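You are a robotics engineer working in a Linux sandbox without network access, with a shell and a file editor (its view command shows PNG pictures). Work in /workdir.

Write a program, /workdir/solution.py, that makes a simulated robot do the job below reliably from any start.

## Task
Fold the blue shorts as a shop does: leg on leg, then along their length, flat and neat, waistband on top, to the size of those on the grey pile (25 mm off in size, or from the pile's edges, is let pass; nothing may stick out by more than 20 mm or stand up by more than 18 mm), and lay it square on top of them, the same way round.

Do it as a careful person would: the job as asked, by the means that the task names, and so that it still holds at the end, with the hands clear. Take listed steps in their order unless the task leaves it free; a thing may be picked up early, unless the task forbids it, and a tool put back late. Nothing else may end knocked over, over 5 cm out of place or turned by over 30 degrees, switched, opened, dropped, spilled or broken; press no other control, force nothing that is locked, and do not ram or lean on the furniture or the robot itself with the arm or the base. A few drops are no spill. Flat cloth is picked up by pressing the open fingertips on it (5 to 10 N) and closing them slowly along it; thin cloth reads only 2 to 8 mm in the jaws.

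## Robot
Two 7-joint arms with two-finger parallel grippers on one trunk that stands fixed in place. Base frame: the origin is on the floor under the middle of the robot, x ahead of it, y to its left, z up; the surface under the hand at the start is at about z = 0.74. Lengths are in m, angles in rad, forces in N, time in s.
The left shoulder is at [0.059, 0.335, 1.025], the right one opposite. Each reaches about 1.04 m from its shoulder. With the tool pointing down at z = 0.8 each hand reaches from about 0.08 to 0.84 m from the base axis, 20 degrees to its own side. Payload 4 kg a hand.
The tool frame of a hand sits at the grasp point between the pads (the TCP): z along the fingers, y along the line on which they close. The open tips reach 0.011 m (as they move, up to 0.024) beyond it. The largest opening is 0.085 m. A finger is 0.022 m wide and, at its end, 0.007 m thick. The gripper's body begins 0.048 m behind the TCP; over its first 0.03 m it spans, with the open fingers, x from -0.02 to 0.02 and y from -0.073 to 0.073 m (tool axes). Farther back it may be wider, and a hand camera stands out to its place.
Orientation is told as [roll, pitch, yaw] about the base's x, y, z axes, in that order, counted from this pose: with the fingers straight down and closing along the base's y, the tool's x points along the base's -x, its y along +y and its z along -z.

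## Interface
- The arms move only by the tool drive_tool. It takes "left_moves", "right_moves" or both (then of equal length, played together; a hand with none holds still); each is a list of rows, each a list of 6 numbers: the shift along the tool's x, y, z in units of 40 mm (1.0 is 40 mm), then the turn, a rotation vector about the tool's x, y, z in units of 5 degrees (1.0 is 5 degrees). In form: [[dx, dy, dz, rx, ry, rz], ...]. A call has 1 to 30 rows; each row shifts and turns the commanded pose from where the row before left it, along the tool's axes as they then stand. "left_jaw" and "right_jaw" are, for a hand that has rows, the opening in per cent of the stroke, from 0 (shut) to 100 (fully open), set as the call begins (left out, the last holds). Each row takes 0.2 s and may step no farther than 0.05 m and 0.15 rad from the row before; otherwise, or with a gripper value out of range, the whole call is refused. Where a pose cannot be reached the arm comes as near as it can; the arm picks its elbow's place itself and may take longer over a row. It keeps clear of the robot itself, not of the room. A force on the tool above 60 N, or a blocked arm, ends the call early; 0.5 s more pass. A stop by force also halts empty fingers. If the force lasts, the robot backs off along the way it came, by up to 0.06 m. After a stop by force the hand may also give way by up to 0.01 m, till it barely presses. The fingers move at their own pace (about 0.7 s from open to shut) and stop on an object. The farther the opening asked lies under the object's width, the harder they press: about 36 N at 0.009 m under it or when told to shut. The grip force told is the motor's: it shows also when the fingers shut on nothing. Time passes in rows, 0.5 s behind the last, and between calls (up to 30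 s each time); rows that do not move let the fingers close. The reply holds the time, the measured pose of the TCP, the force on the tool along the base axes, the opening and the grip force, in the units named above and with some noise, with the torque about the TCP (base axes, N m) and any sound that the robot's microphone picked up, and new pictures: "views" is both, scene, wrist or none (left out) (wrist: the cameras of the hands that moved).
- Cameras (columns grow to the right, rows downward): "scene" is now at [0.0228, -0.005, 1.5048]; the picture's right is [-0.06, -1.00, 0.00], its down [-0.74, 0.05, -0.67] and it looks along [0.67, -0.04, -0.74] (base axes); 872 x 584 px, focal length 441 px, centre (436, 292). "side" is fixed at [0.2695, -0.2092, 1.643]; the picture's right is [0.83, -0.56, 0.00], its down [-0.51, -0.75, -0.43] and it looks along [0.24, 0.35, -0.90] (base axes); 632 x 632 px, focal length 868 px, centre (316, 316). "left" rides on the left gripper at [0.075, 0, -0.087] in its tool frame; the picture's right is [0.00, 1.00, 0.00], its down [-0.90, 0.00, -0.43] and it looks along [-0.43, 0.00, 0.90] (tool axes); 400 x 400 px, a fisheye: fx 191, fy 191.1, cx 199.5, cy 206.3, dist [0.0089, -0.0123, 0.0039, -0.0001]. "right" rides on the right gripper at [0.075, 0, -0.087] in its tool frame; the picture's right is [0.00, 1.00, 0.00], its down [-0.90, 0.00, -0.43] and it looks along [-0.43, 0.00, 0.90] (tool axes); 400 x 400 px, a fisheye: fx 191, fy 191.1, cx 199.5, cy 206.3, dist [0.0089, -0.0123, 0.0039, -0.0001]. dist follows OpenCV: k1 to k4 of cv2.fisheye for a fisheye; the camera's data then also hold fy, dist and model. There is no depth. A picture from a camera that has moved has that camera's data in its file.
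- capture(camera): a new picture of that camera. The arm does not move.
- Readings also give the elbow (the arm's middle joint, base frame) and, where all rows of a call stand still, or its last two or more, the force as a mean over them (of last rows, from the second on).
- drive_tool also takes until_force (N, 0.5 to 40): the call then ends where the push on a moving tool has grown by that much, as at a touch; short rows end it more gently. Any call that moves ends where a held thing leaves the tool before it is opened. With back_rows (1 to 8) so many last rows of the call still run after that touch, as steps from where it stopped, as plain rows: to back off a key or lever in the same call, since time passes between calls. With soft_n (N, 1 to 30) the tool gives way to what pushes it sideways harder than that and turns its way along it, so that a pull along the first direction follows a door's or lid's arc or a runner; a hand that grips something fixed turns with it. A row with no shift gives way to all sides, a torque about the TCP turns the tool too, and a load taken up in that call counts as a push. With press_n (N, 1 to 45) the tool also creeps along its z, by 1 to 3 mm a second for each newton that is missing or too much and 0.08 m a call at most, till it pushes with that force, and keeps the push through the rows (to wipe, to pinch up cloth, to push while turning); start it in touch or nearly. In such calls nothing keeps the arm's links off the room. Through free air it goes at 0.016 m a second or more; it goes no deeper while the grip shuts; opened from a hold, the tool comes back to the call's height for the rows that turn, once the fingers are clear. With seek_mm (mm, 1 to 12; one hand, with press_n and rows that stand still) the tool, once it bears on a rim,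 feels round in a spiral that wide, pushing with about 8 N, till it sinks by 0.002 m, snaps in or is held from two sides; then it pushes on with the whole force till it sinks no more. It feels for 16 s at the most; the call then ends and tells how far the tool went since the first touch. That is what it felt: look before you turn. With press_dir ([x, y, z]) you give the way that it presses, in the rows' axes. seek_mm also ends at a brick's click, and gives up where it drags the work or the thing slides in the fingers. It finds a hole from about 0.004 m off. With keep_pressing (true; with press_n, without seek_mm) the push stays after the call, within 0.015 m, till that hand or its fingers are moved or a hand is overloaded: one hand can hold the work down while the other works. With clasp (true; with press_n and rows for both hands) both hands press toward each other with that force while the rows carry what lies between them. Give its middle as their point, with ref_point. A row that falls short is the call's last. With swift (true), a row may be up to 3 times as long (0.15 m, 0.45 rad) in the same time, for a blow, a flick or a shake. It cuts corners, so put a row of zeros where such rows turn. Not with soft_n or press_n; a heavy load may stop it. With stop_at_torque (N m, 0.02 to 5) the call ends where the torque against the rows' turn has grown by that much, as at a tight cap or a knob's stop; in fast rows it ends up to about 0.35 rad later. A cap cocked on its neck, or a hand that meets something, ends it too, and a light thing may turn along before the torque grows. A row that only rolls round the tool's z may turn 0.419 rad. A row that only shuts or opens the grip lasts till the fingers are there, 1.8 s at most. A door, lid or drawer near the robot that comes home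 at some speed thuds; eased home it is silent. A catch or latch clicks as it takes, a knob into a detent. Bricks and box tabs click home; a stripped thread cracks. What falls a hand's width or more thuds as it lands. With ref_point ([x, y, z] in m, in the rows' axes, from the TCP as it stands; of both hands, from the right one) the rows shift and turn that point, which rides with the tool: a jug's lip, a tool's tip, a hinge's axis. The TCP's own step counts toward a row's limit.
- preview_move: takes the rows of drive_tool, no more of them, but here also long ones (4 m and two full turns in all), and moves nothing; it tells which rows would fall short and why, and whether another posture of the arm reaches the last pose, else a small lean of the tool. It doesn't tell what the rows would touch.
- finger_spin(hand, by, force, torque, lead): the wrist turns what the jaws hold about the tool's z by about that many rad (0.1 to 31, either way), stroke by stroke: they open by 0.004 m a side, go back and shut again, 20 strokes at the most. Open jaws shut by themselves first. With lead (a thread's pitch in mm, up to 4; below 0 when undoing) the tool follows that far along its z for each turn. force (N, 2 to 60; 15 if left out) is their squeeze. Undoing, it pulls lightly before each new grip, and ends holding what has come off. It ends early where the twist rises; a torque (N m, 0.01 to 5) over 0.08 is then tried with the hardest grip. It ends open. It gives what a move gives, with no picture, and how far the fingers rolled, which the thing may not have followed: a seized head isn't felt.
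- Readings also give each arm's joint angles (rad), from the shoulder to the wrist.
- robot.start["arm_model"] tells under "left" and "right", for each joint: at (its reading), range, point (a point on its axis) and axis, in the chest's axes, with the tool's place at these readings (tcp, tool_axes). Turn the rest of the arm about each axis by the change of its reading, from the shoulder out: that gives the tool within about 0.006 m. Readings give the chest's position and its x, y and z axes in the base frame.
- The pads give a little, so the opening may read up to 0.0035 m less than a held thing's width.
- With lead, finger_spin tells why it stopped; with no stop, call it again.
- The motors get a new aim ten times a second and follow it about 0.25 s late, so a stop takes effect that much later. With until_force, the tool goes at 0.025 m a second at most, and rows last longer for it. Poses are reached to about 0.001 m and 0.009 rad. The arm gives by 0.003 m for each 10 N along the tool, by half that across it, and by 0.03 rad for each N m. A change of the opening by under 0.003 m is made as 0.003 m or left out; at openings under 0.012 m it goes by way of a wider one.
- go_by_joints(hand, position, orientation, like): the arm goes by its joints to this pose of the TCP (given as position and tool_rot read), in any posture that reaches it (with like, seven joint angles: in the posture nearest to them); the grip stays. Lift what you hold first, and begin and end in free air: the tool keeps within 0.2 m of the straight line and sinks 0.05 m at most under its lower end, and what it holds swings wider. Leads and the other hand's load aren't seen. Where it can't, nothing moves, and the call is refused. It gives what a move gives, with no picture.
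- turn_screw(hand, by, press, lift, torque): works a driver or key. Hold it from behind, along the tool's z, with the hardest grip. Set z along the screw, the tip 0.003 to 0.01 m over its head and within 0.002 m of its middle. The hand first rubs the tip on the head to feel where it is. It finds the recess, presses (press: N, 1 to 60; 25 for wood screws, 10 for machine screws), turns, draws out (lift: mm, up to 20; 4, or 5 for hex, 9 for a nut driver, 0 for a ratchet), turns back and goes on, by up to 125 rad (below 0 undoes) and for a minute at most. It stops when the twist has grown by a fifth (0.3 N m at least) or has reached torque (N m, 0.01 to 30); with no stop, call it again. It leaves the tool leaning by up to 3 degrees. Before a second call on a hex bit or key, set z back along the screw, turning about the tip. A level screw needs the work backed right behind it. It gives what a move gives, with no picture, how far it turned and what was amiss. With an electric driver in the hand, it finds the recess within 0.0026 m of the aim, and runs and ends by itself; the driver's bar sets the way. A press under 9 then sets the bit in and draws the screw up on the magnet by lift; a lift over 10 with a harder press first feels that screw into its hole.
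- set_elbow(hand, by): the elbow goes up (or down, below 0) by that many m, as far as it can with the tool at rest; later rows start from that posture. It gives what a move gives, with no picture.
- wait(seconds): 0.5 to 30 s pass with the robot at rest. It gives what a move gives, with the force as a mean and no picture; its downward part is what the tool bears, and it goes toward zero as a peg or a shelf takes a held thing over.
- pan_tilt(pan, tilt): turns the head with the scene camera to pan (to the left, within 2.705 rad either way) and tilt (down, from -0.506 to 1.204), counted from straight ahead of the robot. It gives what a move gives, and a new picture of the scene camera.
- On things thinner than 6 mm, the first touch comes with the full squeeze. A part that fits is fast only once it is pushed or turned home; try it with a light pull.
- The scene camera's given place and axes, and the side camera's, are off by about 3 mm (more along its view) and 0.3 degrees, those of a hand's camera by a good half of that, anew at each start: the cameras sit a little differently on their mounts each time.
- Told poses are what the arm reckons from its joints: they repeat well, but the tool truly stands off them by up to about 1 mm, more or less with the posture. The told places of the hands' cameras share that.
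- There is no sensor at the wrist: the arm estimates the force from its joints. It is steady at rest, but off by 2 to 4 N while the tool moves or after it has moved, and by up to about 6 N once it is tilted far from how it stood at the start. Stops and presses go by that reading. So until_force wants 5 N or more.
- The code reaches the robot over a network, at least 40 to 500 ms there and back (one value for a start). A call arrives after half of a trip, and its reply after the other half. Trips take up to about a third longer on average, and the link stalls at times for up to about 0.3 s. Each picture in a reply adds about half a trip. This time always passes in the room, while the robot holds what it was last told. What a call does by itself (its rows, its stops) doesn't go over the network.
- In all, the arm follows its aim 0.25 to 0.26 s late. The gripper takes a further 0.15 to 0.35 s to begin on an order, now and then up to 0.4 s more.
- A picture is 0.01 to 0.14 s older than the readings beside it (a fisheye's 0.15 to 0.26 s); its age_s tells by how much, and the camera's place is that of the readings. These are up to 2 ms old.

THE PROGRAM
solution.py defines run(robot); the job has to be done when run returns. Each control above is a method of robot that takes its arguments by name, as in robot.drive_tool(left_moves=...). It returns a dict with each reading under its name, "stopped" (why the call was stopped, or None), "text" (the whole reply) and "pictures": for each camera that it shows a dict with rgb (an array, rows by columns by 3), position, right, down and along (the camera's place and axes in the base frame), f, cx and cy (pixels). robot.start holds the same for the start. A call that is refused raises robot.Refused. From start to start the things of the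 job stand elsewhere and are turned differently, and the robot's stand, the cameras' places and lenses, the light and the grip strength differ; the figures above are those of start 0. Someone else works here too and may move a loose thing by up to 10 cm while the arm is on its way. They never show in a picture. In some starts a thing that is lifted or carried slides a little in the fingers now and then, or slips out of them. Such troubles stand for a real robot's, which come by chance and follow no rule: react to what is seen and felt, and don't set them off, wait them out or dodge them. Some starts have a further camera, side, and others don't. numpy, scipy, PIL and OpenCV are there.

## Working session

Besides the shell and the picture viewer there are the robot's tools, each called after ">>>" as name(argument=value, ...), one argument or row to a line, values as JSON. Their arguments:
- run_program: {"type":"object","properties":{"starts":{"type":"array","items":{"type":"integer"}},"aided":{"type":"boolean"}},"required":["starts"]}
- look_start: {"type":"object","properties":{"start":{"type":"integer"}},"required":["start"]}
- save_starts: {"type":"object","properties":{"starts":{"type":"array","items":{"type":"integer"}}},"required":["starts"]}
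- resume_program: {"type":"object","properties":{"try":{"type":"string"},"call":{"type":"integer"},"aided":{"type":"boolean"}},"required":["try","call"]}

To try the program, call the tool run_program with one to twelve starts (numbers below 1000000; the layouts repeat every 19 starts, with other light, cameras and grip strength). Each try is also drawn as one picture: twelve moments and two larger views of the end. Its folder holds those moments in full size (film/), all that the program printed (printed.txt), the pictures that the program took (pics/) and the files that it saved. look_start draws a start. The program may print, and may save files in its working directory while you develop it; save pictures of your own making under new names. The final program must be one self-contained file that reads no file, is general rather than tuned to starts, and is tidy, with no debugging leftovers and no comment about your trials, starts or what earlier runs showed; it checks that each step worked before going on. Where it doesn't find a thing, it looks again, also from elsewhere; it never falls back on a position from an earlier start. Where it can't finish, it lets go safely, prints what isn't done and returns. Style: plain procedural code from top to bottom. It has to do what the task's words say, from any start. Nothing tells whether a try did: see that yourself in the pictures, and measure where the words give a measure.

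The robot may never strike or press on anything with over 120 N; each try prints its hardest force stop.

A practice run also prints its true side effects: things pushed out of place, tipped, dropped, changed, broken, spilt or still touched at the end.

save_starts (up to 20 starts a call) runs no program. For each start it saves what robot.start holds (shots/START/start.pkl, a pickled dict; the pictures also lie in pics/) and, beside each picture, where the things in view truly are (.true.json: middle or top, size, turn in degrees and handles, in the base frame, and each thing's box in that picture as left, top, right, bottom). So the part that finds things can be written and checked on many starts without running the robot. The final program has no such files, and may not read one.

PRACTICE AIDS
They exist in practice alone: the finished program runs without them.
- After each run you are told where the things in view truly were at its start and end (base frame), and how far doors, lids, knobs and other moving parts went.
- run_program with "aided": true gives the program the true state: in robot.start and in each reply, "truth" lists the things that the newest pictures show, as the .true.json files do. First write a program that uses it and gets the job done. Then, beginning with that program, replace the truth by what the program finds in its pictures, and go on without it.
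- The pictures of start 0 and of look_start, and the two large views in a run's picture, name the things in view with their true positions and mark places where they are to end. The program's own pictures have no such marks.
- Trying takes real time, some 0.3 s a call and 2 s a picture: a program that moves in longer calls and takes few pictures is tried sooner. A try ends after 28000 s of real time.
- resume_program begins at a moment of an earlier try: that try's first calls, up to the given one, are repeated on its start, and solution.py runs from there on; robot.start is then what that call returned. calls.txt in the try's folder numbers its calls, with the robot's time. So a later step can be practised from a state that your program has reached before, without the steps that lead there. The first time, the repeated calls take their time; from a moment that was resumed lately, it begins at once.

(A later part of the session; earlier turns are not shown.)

```bash
cd /workdir; for s in 77 79 80 81 82 84 85 86 87 89 91 93; do echo "=== $s"; grep -E "drive .*swift=True" runs/032_start$s/log.txt | grep -E "drive (8|14|9|10|11|12|13) swift=True( |$)" | grep -v views | sed 's/np.float64//g; s/; the commanded pose is now the measured one//' | cut -c1-290 | grep -B0 -E "drive 8 |blocked" | head -5; done; grep -n -B3 -A12 "blocked" runs/032_start89/log.txt | cut -c1-330 | head -40
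```

```text
=== 77
[31| 78.8| 764]   drive 8 swift=True  ('l', [0.899, 0.372, 1.253, 1.019, 0.044, -0.093], [1.1, -1.4, -3.3], 0.0041, [-0.3, -0.8, -0.2]) ('r', [0.899, -0.196, 1.252, 1.036, 0.171, 1.328], [0.4, 3.7, 1.8], 0.0029, [-0.1, -1.1, 0.8])
--
[112|253.9|2092]   drive 8 swift=True  ('l', [0.899, 0.372, 1.253, 1.019, 0.044, -0.158], [4.1, -3.2, -7.8], 0.0031, [-0.3, -0.8, -0.1]) ('r', [0.899, -0.196, 1.252, 1.036, 0.171, 1.739], [2.3, 4.2, -6.8], 0.0043, [-0.1, -1.0, 1.2])
--
[167|376.0|2943]   drive 8 swift=True  ('l', [0.899, 0.372, 1.253, 1.019, 0.044, -0.09], [2.0, -1.4, -3.3], 0.0041, [-0.3, -1.0, -0.2]) ('r', [0.899, -0.196, 1.252, 1.036, 0.171, 1.866], [-0.3, 2.6, 0.6], 0.0036, [-0.2, -1.4, 1.3])
=== 79
[41| 95.7| 929]   drive 8 swift=True  ('l', [0.899, 0.304, 1.253, 1.019, -0.037, -0.363], [2.4, -2.0, -4.4], 0.0033, [-0.3, -1.3, -0.1]) ('r', [0.899, -0.263, 1.253, 1.016, 0.087, 1.351], [2.9, 1.2, -2.4], 0.0033, [-0.2, -1.1, 0.9])
--
[121|271.0|2102]   drive 8 swift=True  ('l', [0.38, 0.57, 1.08, 0.0, 0.0, 0.0], [0.2, 0.8, 0.1], 0.0396, [-1.5, -1.5, 0.0]) ('r', [0.38, -0.57, 1.08, 0.0, 0.0, 0.0], [1.4, 1.2, 0.6], 0.04, [-1.4, -1.1, 0.3])
[137|304.6|2402]   drive 8 swift=True stopped in row 5 (left hand): the arm was blocked ('l', [0.92, 0.317, 1.162, 0.936, -0.071, -0.332], [3.1, -2.2, -3.9], 0.0029, [-0.3, -1.1, -0.1]) ('r', [0.921, -0.274, 1.167, 0.937, 0.111, 1.375], [2.6, 1.3, -4.6], 0.0044, [-0.2, -1.1, 0.9])
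--
=== 80
[51|135.2|1331]   drive 8 swift=True  ('l', [0.903, 0.364, 1.253, 1.019, 0.035, -0.003], [0.2, -1.1, -8.1], 0.0029, [-0.3, -0.9, -0.3]) ('r', [0.898, -0.204, 1.252, 1.037, 0.162, 1.624], [4.0, 1.2, -7.2], 0.0029, [-0.2, -1.2, 1.1])
[64|166.2|1549]   drive 8 swift=True  ('l', [0.903, 0.364, 1.253, 1.019, 0.035, 0.187], [3.4, -3.4, -7.6], 0.0035, [-0.3, -0.9, -0.5]) ('r', [0.898, -0.204, 1.252, 1.037, 0.162, 1.078], [3.2, 1.7, -6.8], 0.0032, [-0.1, -0.9, 0.6])
--
[129|319.7|2730]   drive 8 swift=True  ('l', [0.907, 0.361, 1.243, 1.008, 0.032, -0.173], [2.3, -1.2, -7.4], 0.0029, [-0.3, -1.1, -0.1]) ('r', [0.9, -0.206, 1.24, 1.027, 0.16, 1.453], [4.5, 1.3, -8.6], 0.0035, [-0.2, -1.3, 0.9])
--
=== 81
[31| 73.9| 772]   drive 8 swift=True stopped in row 5 (left hand): the arm was blocked ('l', [0.95, 0.38, 1.172, 1.049, 0.006, -0.272], [0.6, 0.2, -7.2], 0.0025, [-0.4, -1.2, -0.1]) ('r', [0.948, -0.191, 1.171, 1.064, 0.149, -1.242], [1.2, 3.3, -4.0], 0.0031, [0.3, 0.5, -1.1])
--
[51|116.9|1078]   drive 8 swift=True stopped in row 5 (left hand): the arm was blocked ('l', [0.952, 0.374, 1.168, 1.046, -0.004, -0.339], [1.3, -0.6, -7.1], 0.0025, [-0.3, -1.0, -0.0]) ('r', [0.946, -0.189, 1.169, 1.071, 0.137, -1.388], [1.9, 2.7, -5.0], 0.0031, [0.4, 0.6, -1.2])
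--
[121|273.9|2060]   drive 8 swift=True  ('r', [0.38, -0.57, 1.08, 0.0, 0.0, 0.0], [0.5, 2.0, 1.4], 0.0851, [-1.2, -0.7, 0.5])
=== 82
[41|107.3|1045]   drive 8 swift=True stopped in row 5 (left hand): the arm was blocked ('l', [0.918, 0.378, 1.163, 0.927, -0.01, -0.22], [0.9, -3.8, -4.2], 0.004, [-0.3, -1.0, -0.0]) ('r', [0.917, -0.194, 1.164, 0.956, 0.145, -1.057], [3.9, 1.7, -5.0], 0.0024, [0.2, 0.2, -1.1])
--
[65|160.3|1390]   drive 8 swift=True stopped in row 5 (left hand): the arm was blocked ('l', [0.918, 0.373, 1.164, 0.943, -0.008, -0.846], [0.8, -2.1, -4.9], 0.0032, [-0.3, -0.9, 0.6]) ('r', [0.921, -0.208, 1.165, 0.956, 0.171, 0.885], [2.8, 2.7, -6.0], 0.0024, [-0.1, -0.7, 0.5])
--
[90|216.5|1750]   drive 8 swift=True stopped in row 5 (left hand): the arm was blocked ('l', [0.917, 0.368, 1.166, 0.949, -0.006, -0.842], [0.4, -4.1, -4.4], 0.0032, [-0.3, -0.9, 0.6]) ('r', [0.92, -0.21, 1.168, 0.966, 0.176, 1.135], [2.1, 5.1, -5.3], 0.0028, [-0.2, -1.0, 0.6])
=== 84
[52|138.1|1346]   drive 8 swift=True stopped in row 5 (right hand): the arm was blocked ('l', [0.919, 0.428, 1.131, 0.899, 0.03, 0.144], [0.4, -6.1, -8.2], 0.0028, [-0.4, -1.0, -0.4]) ('r', [0.926, -0.144, 1.1, 0.88, 0.265, 1.464], [0.6, 6.8, -7.0], 0.0032, [-0.1, -1.1, 0.9])
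--
[102|265.5|2438]   drive 8 swift=True stopped in row 5 (left hand): the arm was blocked ('l', [0.915, 0.44, 1.169, 0.937, 0.06, 0.081], [1.3, -2.7, -5.5], 0.0024, [-0.4, -1.2, -0.3]) ('r', [0.921, -0.154, 1.164, 0.961, 0.253, 1.645], [1.0, 1.2, -5.8], 0.0032, [-0.1, -1.2, 1.0])
--
[157|402.4|3305]   drive 8 swift=True stopped in row 5 (right hand): the arm was blocked ('l', [0.918, 0.443, 1.13, 0.883, 0.053, 0.21], [-2.2, -2.4, -8.0], 0.0024, [-0.4, -1.2, -0.4]) ('r', [0.925, -0.158, 1.136, 0.923, 0.244, 1.467], [-0.7, 1.1, -8.0], 0.0044, [-0.1, -1.3, 0.9])
=== 85
[29| 79.5| 775]   drive 8 swift=True stopped in row 8 (right hand): the arm was blocked ('l', [0.918, 0.617, 1.149, 0.998, 0.317, 0.527], [1.8, -4.2, -1.1], 0.004, [-0.4, -0.3, -0.4]) ('r', [0.923, 0.088, 1.094, 1.066, 0.549, 1.697], [1.4, 3.6, -0.5], 0.0036, [0.2, -0.9, 0.6])
--
[48|129.0|1140]   drive 8 swift=True stopped in row 8 (right hand): the arm was blocked ('l', [0.922, 0.629, 1.075, 0.916, 0.275, 0.458], [1.6, -2.2, -3.0], 0.0044, [-0.5, -0.7, -0.4]) ('r', [0.918, 0.084, 1.102, 1.066, 0.541, 1.251], [0.7, 3.4, -2.3], 0.0096, [0.3, -0.6, 0.2])
--
[68|171.8|1446]   drive 8 swift=True stopped in row 8 (right hand): the arm was blocked ('l', [0.925, 0.645, 1.076, 0.945, 0.306, 0.435], [1.1, -2.3, -0.9], 0.0028, [-0.6, -1.0, -0.5]) ('r', [0.922, 0.07, 1.096, 1.044, 0.511, 1.355], [1.6, 2.1, -1.8], 0.0032, [0.2, -0.8, 0.4])
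=== 86
[31| 83.0| 825]   drive 8 swift=True stopped in row 8 (right hand): the arm was blocked ('l', [1.008, 0.408, 1.106, 1.176, 0.065, -0.17], [2.6, -1.7, -3.6], 0.0052, [-0.3, -0.8, -0.3]) ('r', [1.01, -0.169, 1.099, 1.208, 0.233, 1.465], [1.0, -0.4, -0.9], 0.0036, [-0.1, -0.9, 0.6])
--
[51|129.1|1143]   drive 8 swift=True stopped in row 8 (right hand): the arm was blocked ('l', [1.011, 0.41, 1.099, 1.174, 0.064, -0.219], [2.4, -1.7, -1.0], 0.0028, [-0.3, -0.8, -0.2]) ('r', [1.009, -0.169, 1.091, 1.208, 0.233, 1.485], [-1.4, -0.6, 2.9], 0.0028, [-0.1, -0.8, 0.6])
[64|157.2|1329]   drive 8 swift=True stopped in row 8 (left hand): the arm was blocked ('l', [1.012, 0.406, 1.1, 1.181, 0.075, 0.192], [3.3, -2.9, -1.1], 0.0028, [-0.3, -0.6, -0.6]) ('r', [1.007, -0.168, 1.112, 1.233, 0.23, -0.514], [-0.3, 0.1, 0.9], 0.0028, [0.0, -0.4, -1.2])
--
=== 87
[51|122.8|1178]   drive 8 swift=True stopped in row 5 (right hand): the arm was blocked ('l', [0.947, 0.394, 1.149, 1.021, 0.017, -0.063], [0.6, -3.6, -8.5], 0.0028, [-0.4, -1.2, -0.3]) ('r', [0.949, -0.198, 1.142, 1.007, 0.205, 1.768], [-0.4, 1.0, -6.8], 0.0032, [-0.1, -1.1, 1.2])
[81|189.8|1691]   drive 8 swift=True  ('l', [0.928, 0.375, 1.251, 1.109, 0.051, -0.123], [4.1, -1.3, -7.4], 0.0024, [-0.3, -1.2, -0.3]) ('r', [0.923, -0.19, 1.262, 1.133, 0.183, 1.988], [2.2, 1.3, -0.2], 0.0044, [-0.1, -1.1, 1.4])
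--
[204|446.9|3642]   drive 8 swift=True stopped in row 5 (left hand): the arm was blocked ('l', [0.947, 0.402, 1.144, 1.005, 0.007, -0.128], [-0.5, -1.7, -6.1], 0.0036, [-0.4, -1.3, -0.2]) ('r', [0.948, -0.196, 1.15, 1.027, 0.204, 1.664], [-0.7, 1.5, -6.6], 0.004, [-0.1, -1.1, 1.1])
--
=== 89
[31| 84.2| 772]   drive 8 swift=True stopped in row 8 (right hand): the arm was blocked ('l', [0.917, 0.667, 1.095, 0.968, 0.369, 0.472], [0.8, -1.5, -1.5], 0.0032, [-0.4, -0.2, -0.2]) ('r', [0.92, 0.092, 1.098, 1.064, 0.553, 1.168], [-2.1, 0.4, -5.7], 0.0072, [0.2, -0.8, 0.1])
=== 91
[51|132.9|1271]   drive 8 swift=True stopped in row 5 (left hand): the arm was blocked ('l', [0.919, 0.387, 1.16, 0.936, 0.008, 0.012], [6.1, -3.4, -4.8], 0.0035, [-0.4, -0.9, -0.3]) ('r', [0.921, -0.201, 1.163, 0.948, 0.198, 1.48], [3.2, 4.7, -5.5], 0.0049, [-0.2, -1.2, 0.9])
[81|202.7|1823]   drive 8 swift=True stopped in row 5 (left hand): the arm was blocked ('l', [0.925, 0.388, 1.124, 0.893, -0.015, 0.127], [2.4, -2.5, -6.2], 0.0032, [-0.4, -1.0, -0.4]) ('r', [0.924, -0.202, 1.137, 0.916, 0.202, 1.243], [3.2, 5.3, -6.5], 0.0046, [-0.2, -1.1, 0.7])
--
[105|260.9|2263]   drive 8 swift=True  ('l', [0.904, 0.371, 1.242, 1.011, 0.043, -0.871], [5.6, -4.4, -1.9], 0.0032, [-0.3, -1.0, 0.6]) ('r', [0.899, -0.196, 1.252, 1.036, 0.171, 1.005], [2.3, 2.2, 1.3], 0.0032, [-0.1, -0.7, 0.6])
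--
=== 93
[31| 77.5| 805]   drive 8 swift=True stopped in row 8 (left hand): the arm was blocked ('l', [0.922, 0.67, 1.068, 0.949, 0.35, 0.508], [-0.3, 0.0, -5.5], 0.0028, [-0.5, -0.2, -0.3]) ('r', [0.918, 0.096, 1.12, 1.098, 0.569, 1.51], [4.4, 0.7, -4.8], 0.004, [0.3, -0.8, 0.4])
--
[52|122.8|1137]   drive 8 swift=True stopped in row 8 (left hand): the arm was blocked ('l', [0.926, 0.669, 1.06, 0.947, 0.333, 0.61], [-0.3, -0.8, -4.4], 0.002, [-0.6, -0.7, -0.6]) ('r', [0.92, 0.094, 1.12, 1.098, 0.561, 1.456], [1.6, 1.9, -4.1], 0.0044, [0.3, -0.7, 0.4])
--
[72|170.4|1487]   drive 8 swift=True stopped in row 8 (right hand): the arm was blocked ('l', [0.921, 0.667, 1.096, 0.984, 0.363, 0.571], [-1.4, 1.7, -5.4], 0.0036, [-0.6, -0.6, -0.6]) ('r', [0.918, 0.09, 1.096, 1.062, 0.536, 1.665], [0.4, -1.3, -4.2], 0.0028, [0.2, -0.8, 0.6])
54-[28| 78.7| 729] HANG 1.24 0.55
55-[29| 80.1| 738]   drive 3   ('l', [0.899, 0.652, 1.249, 1.123, 0.424, 0.456], [3.5, -3.3, 2.3], 0.0032, [-0.4, -0.2, -0.2]) ('r', [0.899, 0.089, 1.245, 1.232, 0.622, 1.192], [-1.1, 1.5, -2.3], 0.0072, [0.3, -0.7, 0.0])
56-[30| 81.5| 746]   drive 3   ('l', [0.899, 0.654, 1.249, 1.122, 0.427, 0.456], [2.3, -3.4, 3.1], 0.0032, [-0.4, -0.2, -0.1]) ('r', [0.899, 0.087, 1.245, 1.206, 0.606, 1.192], [-0.7, 1.6, -2.1], 0.0072, [0.3, -0.8, 0.1])
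57:[31| 84.2| 772]   drive 8 swift=True stopped in row 8 (right hand): the arm was blocked; the commanded pose is now the measured one ('l', [0.917, 0.667, 1.095, 0.968, 0.369, 0.472], [0.8, -1.5, -1.5], 0.0032, [-0.4, -0.2, -0.2]) ('r', [0.92, 0.092, 1.098, 1.064, 0.553, 1.168], [-2.1, 0.4, -5.7], 0.0072, [0.2, -0.8, 0.1])
58:[31| 84.2| 772] LOST stopped in row 8 (right hand): the arm was blocked; the commanded pose is now the measured one
59-[32| 87.5| 802]   drive 12   ('r', [0.501, 0.143, 0.834, 0.0, 0.0, 1.168], [2.3, 0.0, -1.2], 0.0072, [0.5, -0.9, -0.0]) ('l', [0.509, 0.72, 0.859, 0.05, 0.021, 0.473], [-0.1, -2.2, 0.7], 0.0032, [-0.8, -0.2, 0.1])
60-[33| 89.1| 814]   drive 1 left_ja=47 right_j=47  ('l', [0.509, 0.72, 0.859, 0.05, 0.021, 0.473], [-0.4, -1.8, 2.1], 0.04, [-0.8, -0.2, 0.1]) ('r', [0.501, 0.143, 0.834, 0.0, 0.0, 1.168], [1.7, 0.0, -0.5], 0.0403, [0.5, -0.9, -0.0])
61-[34| 90.2| 816]   drive 2   ('l', [0.507, 0.719, 0.949, 0.05, 0.021, 0.473], [0.5, 0.2, 0.2], 0.04, [-0.8, -0.2, 0.2]) ('r', [0.501, 0.143, 0.924, 0.0, 0.0, 1.168], [-0.5, -1.6, -0.8], 0.0403, [0.6, -0.9, 0.0])
62-[35| 93.5| 820]   drive 9 swift=True  ('l', [0.38, 0.57, 1.08, 0.0, 0.0, 0.0], [1.0, 0.5, 0.6], 0.04, [-0.9, -0.4, 0.6]) ('r', [0.38, -0.57, 1.08, 0.0, 0.0, 0.0], [0.4, -1.0, -0.1], 0.0403, [-1.2, -0.8, 0.4])
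63-[36| 96.7| 824] posture left [0.38, 0.57, 1.08, -0.002, -0.002, 0.002] [-1.457, 0.468, -1.265, 1.478, 0.443, 1.52, 0.199]
64-[37| 96.7| 826] PIC
65-[37| 96.7| 826]    TRUTH 0.78 0.74 [[0.448, 0.702, 0.742], [0.422, 0.142, 0.757], [0.883, 0.252, 0.764], [0.88, 0.612, 0.748]] [0.884, 0.422, 0.742] [[0.881, 0.614, 0.756], [0.43, 0.703, 0.752], [0.422, 0.142, 0.757], [0.884, 0.249, 0.755]]
66-[37| 96.7| 826] STATE 0 0 0.179 [0.892, 0.433, 3.164] 0.967 0.396
67-[37| 96.7| 826] NO PINCH POSE right [0.902, 0.268] 0.808
68-[37| 96.7| 826] LOST out of reach
69-[38| 98.3| 828]   drive 1 left_ja=47 right_j=47  ('l', [0.38, 0.57, 1.08, -0.002, -0.002, 0.002], [-0.5, 0.4, 1.4], 0.04, [-1.5, -1.3, 0.2]) ('r', [0.38, -0.57, 1.08, 0.0, 0.0, 0.0], [0.3, -0.2, 0.0], 0.0403, [-1.2, -0.8, 0.4])
70-[39| 99.5| 829]   drive 2   ('l', [0.38, 0.57, 1.17, -0.002, -0.002, 0.002], [0.9, -1.0, 0.7], 0.04, [-1.4, -1.3, 0.2]) ('r', [0.38, -0.57, 1.17, 0.0, 0.0, 0.0], [1.1, 0.1, -0.8], 0.0403, [-1.2, -0.8, 0.4])
```

```bash
cd /workdir; for s in 77 79 80 81 82 86 91; do echo "=== $s"; grep -E "STATE|LOST|FAULT|MISS|HALF|FOLDED|RESULT|END|PUSH|BACK|NO " runs/032_start$s/log.txt | sed 's/; the commanded pose is now the measured one//' | cut -c1-170 | awk '{k=$0; sub(/^\[[^]]*\] /,"",k); t=substr(k,1,14); if (t in seen && seen[t]>4) next; seen[t]++; print}' | head -32; done; cat dev/x6.py
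```

```text
=== 77
[6| 18.4|  33] STATE 0 0 0.049 [0.641, -0.038, 2.495] 0.4 0.46
[36| 88.4| 855] STATE 1 0 0.177 [0.78, 0.172, 3.329] 0.999 0.346
[47|114.8|1025] STATE 0 1 0.219 [0.403, 0.094, 0.036] 0.998 0.37
[57|136.5|1159] HALF [0.41, 0.09, 0.037] 0.99 0.11 [[-0.008, -0.296], [0.46, 0.003]]
[67|158.2|1338] FAULT
[67|158.2|1338] LOST fold_length Lost('let go on purpose')
[73|169.4|1409] HALF [0.463, 0.223, -0.318] 0.873 0.105 [[0.012, -0.294], [0.455, 0.008]]
[73|169.4|1409] LOST fold_length Spoiled('the side seam has flopped over')
[77|173.9|1415] STATE 0 1 0.105 [0.83, -0.128, 2.956] 0.572 0.359
[117|263.2|2170] STATE 1 1 0.162 [0.743, 0.096, 3.124] 0.994 0.339
[128|289.0|2328] STATE 0 2 0.224 [0.398, 0.105, -0.006] 0.994 0.363
[138|314.5|2493] HALF [0.404, 0.084, 0.04] 0.963 0.106 [[-0.007, -0.3], [0.47, -0.005]]
[138|314.5|2493] LOST fold_length Spoiled('the side seam has flopped over')
[142|318.7|2498] STATE 0 2 0.106 [0.397, 0.093, 0.046] 0.485 0.34
[172|386.7|3011] STATE 1 2 0.132 [0.693, 0.094, 3.024] 0.805 0.496
[185|414.2|3208] STATE 0 2 0.157 [0.761, 0.059, 2.918] 0.981 0.336
[196|441.0|3403] STATE 0 3 0.213 [0.396, 0.113, 0.007] 0.988 0.434
[206|462.3|3533] HALF [0.405, 0.106, -0.041] 0.992 0.112 [[-0.003, -0.303], [0.462, 0.003]]
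[220|504.0|3737] FOLDED [0.811, -0.069, -0.064] 0.813 0.069 [0.271, 0.302]
[236|542.0|4049] RESULT [0.007, -0.006] -0.01 0.877 0.069 [[0.008, 0.008], [0.001, -0.012]]
=== 79
[6| 18.2|  33] STATE 0 0 0.05 [0.402, -0.282, -0.334] 0.401 0.385
[46|104.1| 997] STATE 1 0 0.171 [0.754, 0.1, 3.27] 0.993 0.295
[57|128.1|1161] STATE 0 1 0.22 [0.396, 0.015, 0.05] 0.997 0.358
[67|151.3|1300] HALF [0.4, 0.0, 0.028] 0.914 0.119 [[-0.004, -0.303], [0.469, 0.006]]
[80|179.6|1516] FOLDED [0.82, -0.135, 0.036] 0.835 0.07 [0.27, 0.312]
[81|181.3|1520] PUSH [0.595, -0.747, -0.25] [0.583, -0.561, 0.38]
[100|229.0|1860] RESULT [0.007, 0.002] 0.036 0.918 0.073 [[0.01, 0.002], [-0.005, 0.003]]
[100|229.0|1860] FAULT
[100|229.0|1860] LOST inspect Spoiled('on purpose')
[109|249.4|1932] BACK [0.002, 0.0] 0.023 0.921 0.073 [0.266, 0.319]
[111|251.9|1937] STATE 0 1 0.071 [0.51, -0.663, -0.261] 0.493 0.365
[116|261.2|2027] LOST the shorts lie too far to the right
[122|271.0|2103] STATE 0 1 0.065 [0.395, -0.026, -0.352] 0.429 0.412
[137|304.6|2402] LOST stopped in row 5 (left hand): the arm was blocked
[142|313.2|2465] STATE 0 1 0.091 [0.6, 0.102, 3.521] 0.51 0.506
[157|349.8|2727] LOST stopped in row 5 (left hand): the arm was blocked
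[162|358.5|2773] STATE 0 1 0.133 [0.749, 0.038, 3.18] 0.764 0.326
[173|383.0|2913] STATE 0 2 0.217 [0.379, 0.026, 0.036] 0.999 0.372
[183|404.7|3014] HALF [0.393, 0.007, -0.028] 0.84 0.12 [[-0.002, -0.296], [0.47, 0.012]]
[196|433.2|3222] FOLDED [0.808, -0.145, -0.026] 0.85 0.072 [0.271, 0.315]
[197|435.4|3225] PUSH [0.592, -0.741, -0.229] [0.579, -0.564, 0.371]
[216|480.6|3532] RESULT [-0.002, -0.003] -0.035 0.913 0.074 [[0.004, -0.006], [-0.006, 0.003]]
[223|498.4|3597] BACK [-0.006, -0.004] -0.035 0.903 0.074 [0.269, 0.323]
=== 80
[6| 19.0|  35] STATE 0 0 0.047 [0.333, -0.082, 0.759] 0.408 0.406
[56|144.8|1394] STATE 1 0 0.145 [0.68, 0.082, 3.083] 0.486 0.521
[69|176.4|1628] STATE 0 0 0.157 [0.729, 0.108, 3.146] 0.995 0.264
[80|203.3|1798] STATE 0 1 0.214 [0.406, 0.091, -0.011] 0.997 0.36
[90|226.7|1950] HALF [0.413, 0.089, -0.024] 0.975 0.108 [[-0.002, -0.297], [0.461, -0.003]]
[90|226.7|1950] LOST fold_length Spoiled('the side seam has flopped over')
[94|232.2|1958] STATE 0 1 0.108 [0.87, -0.131, 3.31] 0.511 0.397
[134|330.1|2806] STATE 1 1 0.13 [0.634, -0.044, 2.743] 0.78 0.384
[145|357.8|2972] STATE 0 2 0.131 [0.385, 0.093, 0.011] 0.48 0.39
[160|394.4|3235] LOST stopped in row 5 (right hand): the arm was blocked
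[165|404.4|3311] STATE 0 2 0.126 [0.664, -0.061, 2.7] 0.74 0.489
[173|424.1|3469] LOST stopped in row 5 (left hand): the arm was blocked
[178|435.1|3559] STATE 0 2 0.119 [0.641, -0.084, 2.627] 0.577 0.5
[193|480.4|3852] LOST stopped in row 5 (left hand): the arm was blocked
[198|489.8|3911] STATE 0 2 0.11 [0.693, 0.02, 3.032] 0.52 0.392
[250|616.1|5118] STATE 1 2 0.092 [0.532, 0.066, 2.997] 0.624 0.578
[275|679.9|5406] LOST stopped in row 5 (left hand): the arm was blocked
[278|687.0|5438] LOST spread Hopeless('the shorts would not lie flat')
[281|692.2|5444] END
=== 81
[6| 18.2|  30] STATE 0 0 0.053 [0.546, -0.32, -0.055] 0.399 0.408
[31| 73.9| 772] LOST stopped in row 5 (left hand): the arm was blocked
[36| 82.8| 826] STATE 0 0 0.117 [0.785, 0.093, 3.2] 0.673 0.414
[51|116.9|1078] LOST stopped in row 5 (left hand): the arm was blocked
[56|126.4|1137] STATE 0 0 0.118 [0.782, 0.119, 3.35] 0.732 0.32
[68|157.1|1331] STATE 0 1 0.222 [0.415, 0.069, 0.06] 0.994 0.39
[78|181.1|1463] HALF [0.419, 0.057, 0.068] 0.962 0.116 [[-0.008, -0.298], [0.477, 0.003]]
[91|209.0|1680] FOLDED [0.853, -0.057, 0.036] 0.824 0.07 [0.277, 0.31]
[92|210.6|1684] PUSH [0.605, -0.553, 0.139] [0.598, -0.517, 0.259]
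[107|240.7|1929] FAULT
[107|240.7|1929] LOST lay_on_pile Lost('let go on purpose')
[114|256.8|2036] FOLDED [0.619, -0.015, -0.105] 0.549 0.048 [0.218, 0.294]
[114|256.8|2036] LOST lay_on_pile Spoiled('the shorts are not folded neatly')
[124|277.6|2067] BACK [-0.005, 0.006] 0.01 0.426 0.045 [0.197, 0.291]
[127|283.9|2075] STATE 0 1 0.053 [0.676, -0.196, 2.601] 0.443 0.324
[152|334.3|2569] LOST stopped in row 5 (left hand): the arm was blocked
[157|343.3|2625] STATE 0 1 0.113 [0.766, 0.079, 3.157] 0.677 0.392
[172|378.4|2863] LOST stopped in row 8 (right hand): the arm was blocked
[177|387.5|2915] STATE 0 1 0.155 [0.824, 0.149, 3.317] 0.902 0.345
[188|415.2|3070] STATE 0 2 0.225 [0.416, 0.084, 0.026] 0.994 0.421
[198|437.2|3198] HALF [0.436, 0.069, 0.019] 0.967 0.111 [[-0.014, -0.294], [0.468, 0.002]]
[198|437.2|3198] LOST fold_length Spoiled('the side seam has flopped over')
[202|440.9|3204] STATE 0 2 0.111 [0.907, -0.142, 3.327] 0.542 0.346
[232|509.5|3786] STATE 1 2 0.142 [0.701, 0.142, 3.327] 0.921 0.335
[243|533.2|3945] STATE 0 3 0.224 [0.415, 0.077, 0.024] 0.994 0.346
[253|557.2|4101] HALF [0.424, 0.063, 0.059] 0.985 0.112 [[-0.014, -0.304], [0.463, 0.004]]
[266|585.4|4437] FOLDED [0.858, -0.064, 0.004] 0.795 0.069 [0.272, 0.32]
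[282|620.4|4765] RESULT [0.004, 0.008] 0.03 0.887 0.068 [[0.01, 0.013], [-0.006, 0.007]]
=== 82
[6| 19.3|  33] STATE 0 0 0.05 [0.28, -0.216, -0.618] 0.404 0.377
[41|107.3|1045] LOST stopped in row 5 (left hand): the arm was blocked
[46|117.9|1106] STATE 0 0 0.137 [0.72, 0.103, 3.158] 0.861 0.285
[57|143.5|1279] STATE 0 1 0.215 [0.4, 0.081, -0.006] 0.929 0.379
[65|160.3|1390] LOST stopped in row 5 (left hand): the arm was blocked
[71|171.8|1451] STATE 0 1 0.131 [0.702, 0.089, 3.228] 0.799 0.337
[82|198.2|1623] STATE 0 2 0.222 [0.405, 0.085, -0.0] 0.998 0.385
[90|216.5|1750] LOST stopped in row 5 (left hand): the arm was blocked
[95|225.5|1809] STATE 0 2 0.109 [0.645, 0.024, 3.219] 0.491 0.369
[115|277.4|2285] STATE 1 2 0.168 [0.748, 0.148, 3.31] 0.994 0.345
[126|304.6|2481] STATE 0 3 0.228 [0.391, 0.071, 0.02] 0.986 0.412
[136|325.9|2613] HALF [0.41, 0.055, 0.033] 0.971 0.109 [[-0.011, -0.304], [0.47, 0.001]]
[136|325.9|2613] LOST fold_length Spoiled('the side seam has flopped over')
[140|330.4|2619] STATE 0 3 0.109 [0.398, 0.058, 0.052] 0.499 0.408
[170|404.3|3137] STATE 1 3 0.173 [0.77, 0.13, 3.247] 0.999 0.323
[174|412.9|3171] MISS
[175|414.5|3185] LOST stopped in row 1 (left hand): the held thing left the tool
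[179|420.7|3214] STATE 0 3 0.172 [0.776, 0.129, 3.243] 0.997 0.377
[184|432.1|3275] LOST stopped in row 7 (left hand): the held thing left the tool
[191|448.1|3351] STATE 0 3 0.104 [0.549, -0.09, 0.596] 0.526 0.343
[211|500.9|3758] STATE 0 3 0.124 [0.46, -0.045, -0.141] 0.426 0.636
[231|548.0|4103] STATE 0 3 0.114 [0.692, 0.149, 3.181] 0.606 0.466
[251|596.9|4595] STATE 1 3 0.171 [0.789, 0.069, 3.084] 0.993 0.369
[262|623.0|4759] STATE 0 4 0.226 [0.406, 0.082, -0.027] 0.99 0.358
[262|623.0|4759] END flat again
[262|623.0|4759] LOST fold_legs Hopeless('enough')
[265|627.1|4763] END
=== 86
[6| 17.6|  32] STATE 0 0 0.051 [0.554, -0.264, -0.377] 0.4 0.369
[31| 83.0| 825] LOST stopped in row 8 (right hand): the arm was blocked
[36| 92.5| 888] STATE 0 0 0.111 [0.819, 0.255, 3.38] 0.638 0.521
[51|129.1|1143] LOST stopped in row 8 (right hand): the arm was blocked
[56|139.3|1205] STATE 0 0 0.178 [1.012, 0.145, 3.189] 0.953 0.474
[64|157.2|1329] LOST stopped in row 8 (left hand): the arm was blocked
[70|168.5|1382] STATE 0 0 0.131 [0.892, 0.093, 3.009] 0.661 0.449
[85|206.3|1689] LOST stopped in row 8 (left hand): the arm was blocked
[90|215.6|1742] STATE 0 0 0.102 [0.819, 0.071, 3.137] 0.594 0.461
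[105|256.9|2087] LOST stopped in row 8 (left hand): the arm was blocked
[110|266.2|2143] STATE 0 0 0.166 [0.99, 0.161, 3.217] 0.982 0.502
[124|299.6|2334] STATE 0 0 0.167 [1.022, 0.117, 3.121] 0.98 0.483
[137|332.2|2551] STATE 0 0 0.166 [0.998, 0.112, 3.127] 0.984 0.495
[151|365.2|2762] STATE 0 0 0.171 [0.922, 0.114, 3.142] 0.994 0.438
[163|397.6|2927] STATE 0 1 0.207 [0.493, 0.098, 0.085] 0.913 0.486
[177|432.0|3105] STATE 0 1 0.153 [0.891, 0.108, 3.091] 0.883 0.385
[188|460.1|3285] STATE 0 2 0.189 [0.489, 0.112, 0.068] 0.896 0.452
[204|497.0|3510] STATE 0 2 0.147 [0.905, 0.129, 3.123] 0.933 0.382
[215|523.3|3664] STATE 0 3 0.204 [0.485, 0.112, 0.071] 0.985 0.451
[232|562.4|3848] STATE 0 3 0.129 [0.827, 0.116, 3.243] 0.579 0.45
[254|614.8|4317] STATE 0 3 0.143 [0.9, 0.156, 3.208] 0.866 0.381
[265|640.7|4521] STATE 0 4 0.195 [0.495, 0.114, 0.063] 0.963 0.424
[281|677.0|4760] STATE 0 4 0.144 [0.892, 0.122, 3.078] 0.933 0.367
[290|700.0|4961] LOST spread Hopeless('the shorts would not lie flat')
[294|709.3|4970] END
=== 91
[6| 19.1|  35] STATE 0 0 0.048 [0.665, -0.117, 3.076] 0.33 0.467
[51|132.9|1271] LOST stopped in row 5 (left hand): the arm was blocked
[56|142.2|1364] STATE 0 0 0.126 [0.725, 0.062, 3.12] 0.628 0.519
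[81|202.7|1823] LOST stopped in row 5 (left hand): the arm was blocked
[86|212.5|1923] STATE 0 0 0.165 [0.833, 0.031, 2.957] 0.997 0.351
[97|241.6|2137] STATE 0 1 0.22 [0.393, 0.105, -0.023] 0.988 0.389
[110|271.0|2342] STATE 0 1 0.168 [0.76, 0.071, 3.088] 0.997 0.373
[122|301.6|2537] STATE 0 2 0.223 [0.39, 0.089, -0.014] 0.983 0.442
[135|329.9|2728] STATE 0 2 0.166 [0.752, 0.075, 3.119] 0.996 0.39
[146|358.1|2892] STATE 0 3 0.224 [0.387, 0.09, -0.01] 0.976 0.444
[156|379.9|2995] HALF [0.411, 0.077, -0.01] 0.929 0.11 [[-0.018, -0.299], [0.478, 0.001]]
[156|379.9|2995] LOST fold_length Spoiled('the side seam has flopped over')
[160|384.3|3002] STATE 0 3 0.11 [0.874, -0.142, 3.33] 0.511 0.322
[190|461.8|3644] STATE 1 3 0.169 [0.741, 0.186, 3.371] 0.941 0.363
[201|490.6|3804] STATE 0 4 0.213 [0.407, 0.092, 0.065] 0.997 0.381
[215|520.8|4000] STATE 0 4 0.17 [0.792, 0.103, 3.148] 0.996 0.298
[226|549.7|4262] STATE 0 5 0.218 [0.404, 0.091, 0.037] 0.991 0.394
[236|574.4|4431] HALF [0.414, 0.079, 0.037] 0.981 0.111 [[-0.01, -0.302], [0.466, 0.002]]
[246|597.6|4654] FAULT
[246|597.6|4654] LOST fold_length Lost('let go on purpose')
[253|626.9|4746] HALF [0.424, 0.102, -0.01] 0.613 0.079 [[0.07, -0.3], [0.459, 0.013]]
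[253|626.9|4746] LOST fold_length Spoiled('the legs do not lie on each other')
[256|631.1|4750] END
# ---- resumed experiments
_run = run
def resumed(robot, room):
    note(robot.start)
    for h in HANDS: AIM[h] = measured(h, 0.)
    ROOM.update(room)
_move = move
def move(robot, paths, **k):
    r = _move(robot, paths, **k)
    if V.get('shake') and k.get('views') == 'scene' and HELD:
        _move(robot, {h: [shifted(AIM[h], z) for z in (0.12, 0, 0.12, 0, 0.12, 0)] for h in HELD}, speed=0.62, hold=2, views='scene')
    return r
def run(robot):
    if robot.start['t'] < 1: return _run(robot)
    say('WALL', time.strftime('%H:%M:%S'))
    resumed(robot, dict(turn=-0.0087, near=0.273, left=0.348, pile=np.array([0.578, -0.7336, -0.297]), edge=-0.54, waist=0.385, middle=0.028, lane=0.48))
    V['shake'] = 1
    mask = look(robot)
    take_tips(robot, mask, [extreme(GRID[mask], np.pi + a) for a in (0.85, -0.85)])
    lay_wide(robot)
    look(robot)
    say('WALL', time.strftime('%H:%M:%S'))
```

```bash
cd /workdir; for r in 030 032; do for d in runs/${r}_start*; do grep -E -A3 "\] HALF" $d/log.txt | grep -E "HALF|width|leg" | sed 's/np.float64//g' | tr '\n' ' ' | sed 's/\[\([0-9]*\)|[^]]*\] HALF/\n'${d#runs/}' \1 HALF/g; s/\[[0-9]*|[^]]*\]//g' | cut -c1-220; done; done | grep HALF; cat dev/pick.py
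```

```text
030_start114 57 HALF [0.425, 0.069, 0.036] 0.984 0.113 [[-0.013, -0.305], [0.463, 0.005]]  leg -1 [0.465, 0.307] [0.466, 0.051] 0.242 0.281  width 0.293 -0.057 
030_start60 73 HALF [0.406, 0.003, -0.013] 0.884 0.117 [[-0.004, -0.304], [0.469, 0.002]]  leg -1 [0.453, 0.306] [0.464, 0.026] 0.287 0.323  width 0.308 -0.006 
030_start63 111 HALF [0.4, 0.034, 0.1] 0.972 0.114 [[-0.008, -0.304], [0.464, 0.004]]  leg -1 [0.453, 0.307] [0.453, 0.037] 0.265 0.372  width 0.293 -0.051 
030_start64 75 HALF [0.387, 0.06, 0.051] 0.978 0.113 [[-0.009, -0.303], [0.463, 0.002]]  leg -1 [0.452, 0.304] [0.465, 0.038] 0.263 0.277  width 0.291 -0.049 
030_start66 58 HALF [0.381, 0.314, 0.032] 0.992 0.114 [[-0.007, -0.307], [0.467, 0.003]]  leg -1 [0.462, 0.31] [0.464, 0.051] 0.246 0.36  width 0.302 -0.033 
030_start67 137 HALF [0.495, 0.126, -0.108] 0.793 0.122 [[-0.013, -0.297], [0.486, 0.013]]  leg -1 [0.453, 0.293] [0.459, 0.002] 0.315 0.26  width 0.31 0.028 
030_start69 108 HALF [0.426, 0.057, 0.044] 0.944 0.108 [[-0.005, -0.306], [0.467, 0.002]]  leg -1 [0.454, 0.305] [0.452, 0.049] 0.28 0.353  width 0.271 -0.111 
030_start70 82 HALF [0.405, 0.33, 0.041] 0.974 0.112 [[-0.009, -0.313], [0.461, 0.005]]  leg -1 [0.431, 0.314] [0.456, 0.044] 0.341 0.321  width 0.296 -0.074 
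030_start71 113 HALF [0.441, 0.11, 0.084] 0.989 0.11 [[-0.002, -0.309], [0.459, 0.001]]  leg -1 [0.438, 0.311] [0.454, 0.051] 0.319 0.329  width 0.302 -0.039 
030_start73 156 HALF [0.414, 0.072, 0.028] 0.978 0.116 [[-0.007, -0.303], [0.466, 0.006]]  leg -1 [0.457, 0.301] [0.457, 0.05] 0.336 0.407  width 0.305 -0.01 
030_start74 82 HALF [0.408, 0.32, -0.03] 0.826 0.118 [[-0.005, -0.301], [0.483, 0.002]]  leg -1 [0.449, 0.301] [0.447, 0.014] 0.305 0.357  width 0.308 0.012 
030_start75 68 HALF [0.41, 0.071, 0.069] 0.927 0.118 [[-0.007, -0.301], [0.462, 0.004]]  leg -1 [0.453, 0.301] [0.457, 0.032] 0.307 0.313  width 0.31 0.002 
032_start77 57 HALF [0.41, 0.09, 0.037] 0.99 0.11 [[-0.008, -0.296], [0.46, 0.003]]  leg -1 [0.453, 0.292] [0.459, 0.054] 0.345 0.335  width 0.286 -0.048 
032_start77 73 HALF [0.463, 0.223, -0.318] 0.873 0.105 [[0.012, -0.294], [0.455, 0.008]]  leg -1 [0.451, 0.293] [0.45, 0.052] 0.315 0.36  width 0.372 0.262 
032_start77 138 HALF [0.404, 0.084, 0.04] 0.963 0.106 [[-0.007, -0.3], [0.47, -0.005]]  leg -1 [0.452, 0.298] [0.466, 0.049] 0.27 0.303  width 0.284 -0.039 
032_start77 206 HALF [0.405, 0.106, -0.041] 0.992 0.112 [[-0.003, -0.303], [0.462, 0.003]]  leg -1 [0.45, 0.294] [0.466, 0.059] 0.362 0.304  width 0.295 -0.044 
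032_start79 67 HALF [0.4, 0.0, 0.028] 0.914 0.119 [[-0.004, -0.303], [0.469, 0.006]]  leg -1 [0.465, 0.306] [0.456, 0.034] 0.28 0.318  width 0.319 0.022 
032_start79 183 HALF [0.393, 0.007, -0.028] 0.84 0.12 [[-0.002, -0.296], [0.47, 0.012]]  leg -1 [0.468, 0.292] [0.444, 0.004] 0.307 0.309  width 0.31 0.022 
032_start80 90 HALF [0.413, 0.089, -0.024] 0.975 0.108 [[-0.002, -0.297], [0.461, -0.003]]  leg -1 [0.445, 0.298] [0.462, 0.06] 0.287 0.338  width 0.293 -0.012 
032_start81 78 HALF [0.419, 0.057, 0.068] 0.962 0.116 [[-0.008, -0.298], [0.477, 0.003]]  leg -1 [0.483, 0.299] [0.472, 0.064] 0.167 0.322  width 0.303 -0.004 
032_start81 198 HALF [0.436, 0.069, 0.019] 0.967 0.111 [[-0.014, -0.294], [0.468, 0.002]]  leg -1 [0.455, 0.296] [0.465, 0.058] 0.316 0.297  width 0.284 -0.04 
032_start81 253 HALF [0.424, 0.063, 0.059] 0.985 0.112 [[-0.014, -0.304], [0.463, 0.004]]  leg -1 [0.453, 0.309] [0.464, 0.062] 0.221 0.35  width 0.299 -0.042 
032_start82 136 HALF [0.41, 0.055, 0.033] 0.971 0.109 [[-0.011, -0.304], [0.47, 0.001]]  leg -1 [0.46, 0.307] [0.459, 0.054] 0.216 0.291  width 0.277 -0.082 
032_start84 128 HALF [0.419, 0.122, 0.073] 0.98 0.111 [[-0.012, -0.299], [0.468, 0.002]]  leg -1 [0.45, 0.297] [0.465, 0.057] 0.321 0.367  width 0.284 -0.056 
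032_start84 203 HALF [0.429, 0.12, 0.048] 0.967 0.114 [[-0.017, -0.307], [0.464, 0.001]]  leg -1 [0.46, 0.307] [0.467, 0.058] 0.284 0.305  width 0.305 -0.018 
032_start87 112 HALF [0.418, 0.089, -0.058] 0.985 0.112 [[-0.006, -0.299], [0.465, 0.003]]  leg -1 [0.454, 0.301] [0.463, 0.057] 0.287 0.314  width 0.299 -0.021 
032_start91 156 HALF [0.411, 0.077, -0.01] 0.929 0.11 [[-0.018, -0.299], [0.478, 0.001]]  leg -1 [0.458, 0.298] [0.477, 0.066] 0.267 0.302  width 0.279 -0.074 
032_start91 236 HALF [0.414, 0.079, 0.037] 0.981 0.111 [[-0.01, -0.302], [0.466, 0.002]]  leg -1 [0.469, 0.29] [0.464, 0.055] 0.295 0.315  width 0.285 -0.065 
032_start91 253 HALF [0.424, 0.102, -0.01] 0.613 0.079 [[0.07, -0.3], [0.459, 0.013]]  leg -1 [0.46, 0.285] [0.459, 0.056] 0.324 0.307  LOST fold_length Spoiled('the legs do not lie on each other') 
"""pick.py RUN_START:CALL:CAM[:top] ...: chosen pictures side by side; call -1 is the last"""
import sys, os, numpy as np, cv2
sys.path.insert(0, '/workdir/dev')
from stage import *
px = int(os.environ.get('PX', 400)); half = float(os.environ.get('HALF', 0.28)); ims = []
for a in sys.argv[1:]:
    r, n, cam, *mode = a.split(':'); d = glob.glob('runs/%s*' % r)[0] if '_' not in r else 'runs/' + r.replace('_', '_start')
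    L, ev = events(d); cam = {'l': 'left', 'r': 'right', 's': 'scene'}[cam]
    ks = [k for k in sorted(ev) if os.path.exists('%s/pics/%03d_%s.png' % (d, ev[k], cam))]
    n = int(n); k = ks[n] if n < 0 else max(k for k in ks if k <= n)
    c = load('%s/pics/%03d_%s' % (d, ev[k], cam))
    if mode:
        t = top(c, 0.1, 1.2, -1.1, 0.9, 0.745, 0.01).astype(float)
        m = ((t[..., 2] - t[..., 0]) / (t[..., 2] + t[..., 0] + 12) > 0.13) & (t[..., 2] > t[..., 1])
        ii, jj = np.nonzero(m); x, y = 1.2 - 0.01 * np.mean(np.percentile(ii, [2, 98])), 0.9 - 0.01 * np.mean(np.percentile(jj, [2, 98]))
        im = cv2.resize(top(c, x - half, x + half, y - half, y + half, float(os.environ.get('Z', 0.748)), 2 * half / px), (px, px))
    else:
        im = c['rgb']; g = im.astype(float); m = ((g[..., 2] - g[..., 0]) / (g[..., 2] + g[..., 0] + 12) > 0.13) & (g[..., 2] > g[..., 1])
        m = cv2.morphologyEx(m.astype(np.uint8), cv2.MORPH_OPEN, np.ones((5, 5)))
        ii, jj = np.nonzero(m)
        if len(ii):
            (i0, i1), (j0, j1) = np.percentile(ii, [0.3, 99.7]), np.percentile(jj, [0.3, 99.7]); k2 = int(min(max(i1 - i0, j1 - j0) / 2 + 14, 200))
            i, j = int(np.clip((i0 + i1) / 2, k2, im.shape[0] - k2)), int(np.clip((j0 + j1) / 2, k2, im.shape[1] - k2)); im = im[i - k2:i + k2, j - k2:j + k2]
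        im = cv2.resize(im, (px, px), interpolation=cv2.INTER_CUBIC)
    m = im[..., 2].astype(int) - im[..., 0] > 20; g = 165. / np.median(im[..., 2][m]) if m.any() else 1
    im = np.ascontiguousarray(np.clip(im * g, 0, 255).astype(np.uint8))
    cv2.putText(im, '%s #%d %s' % (r, k, cam[0]), (4, 16), 0, 0.5, (255, 0, 0), 1); ims.append(im)
cv2.imwrite(os.environ.get('OUT', 'dev/v.png'), tile(ims, int(os.environ.get('COLS', 4)))[..., ::-1])
```

```bash
cd /workdir; PX=420 COLS=4 HALF=0.27 python3 dev/pick.py 032_77:138:s:t 032_80:90:s:t 032_81:198:s:t 032_82:136:s:t 032_84:128:s:t 032_91:156:s:t 030_69:108:s:t 032_91:236:s:t 032_77:206:s:t 032_84:203:s:t 030_64:75:s:t 030_75:68:s:t
```

```text
(no output)
```

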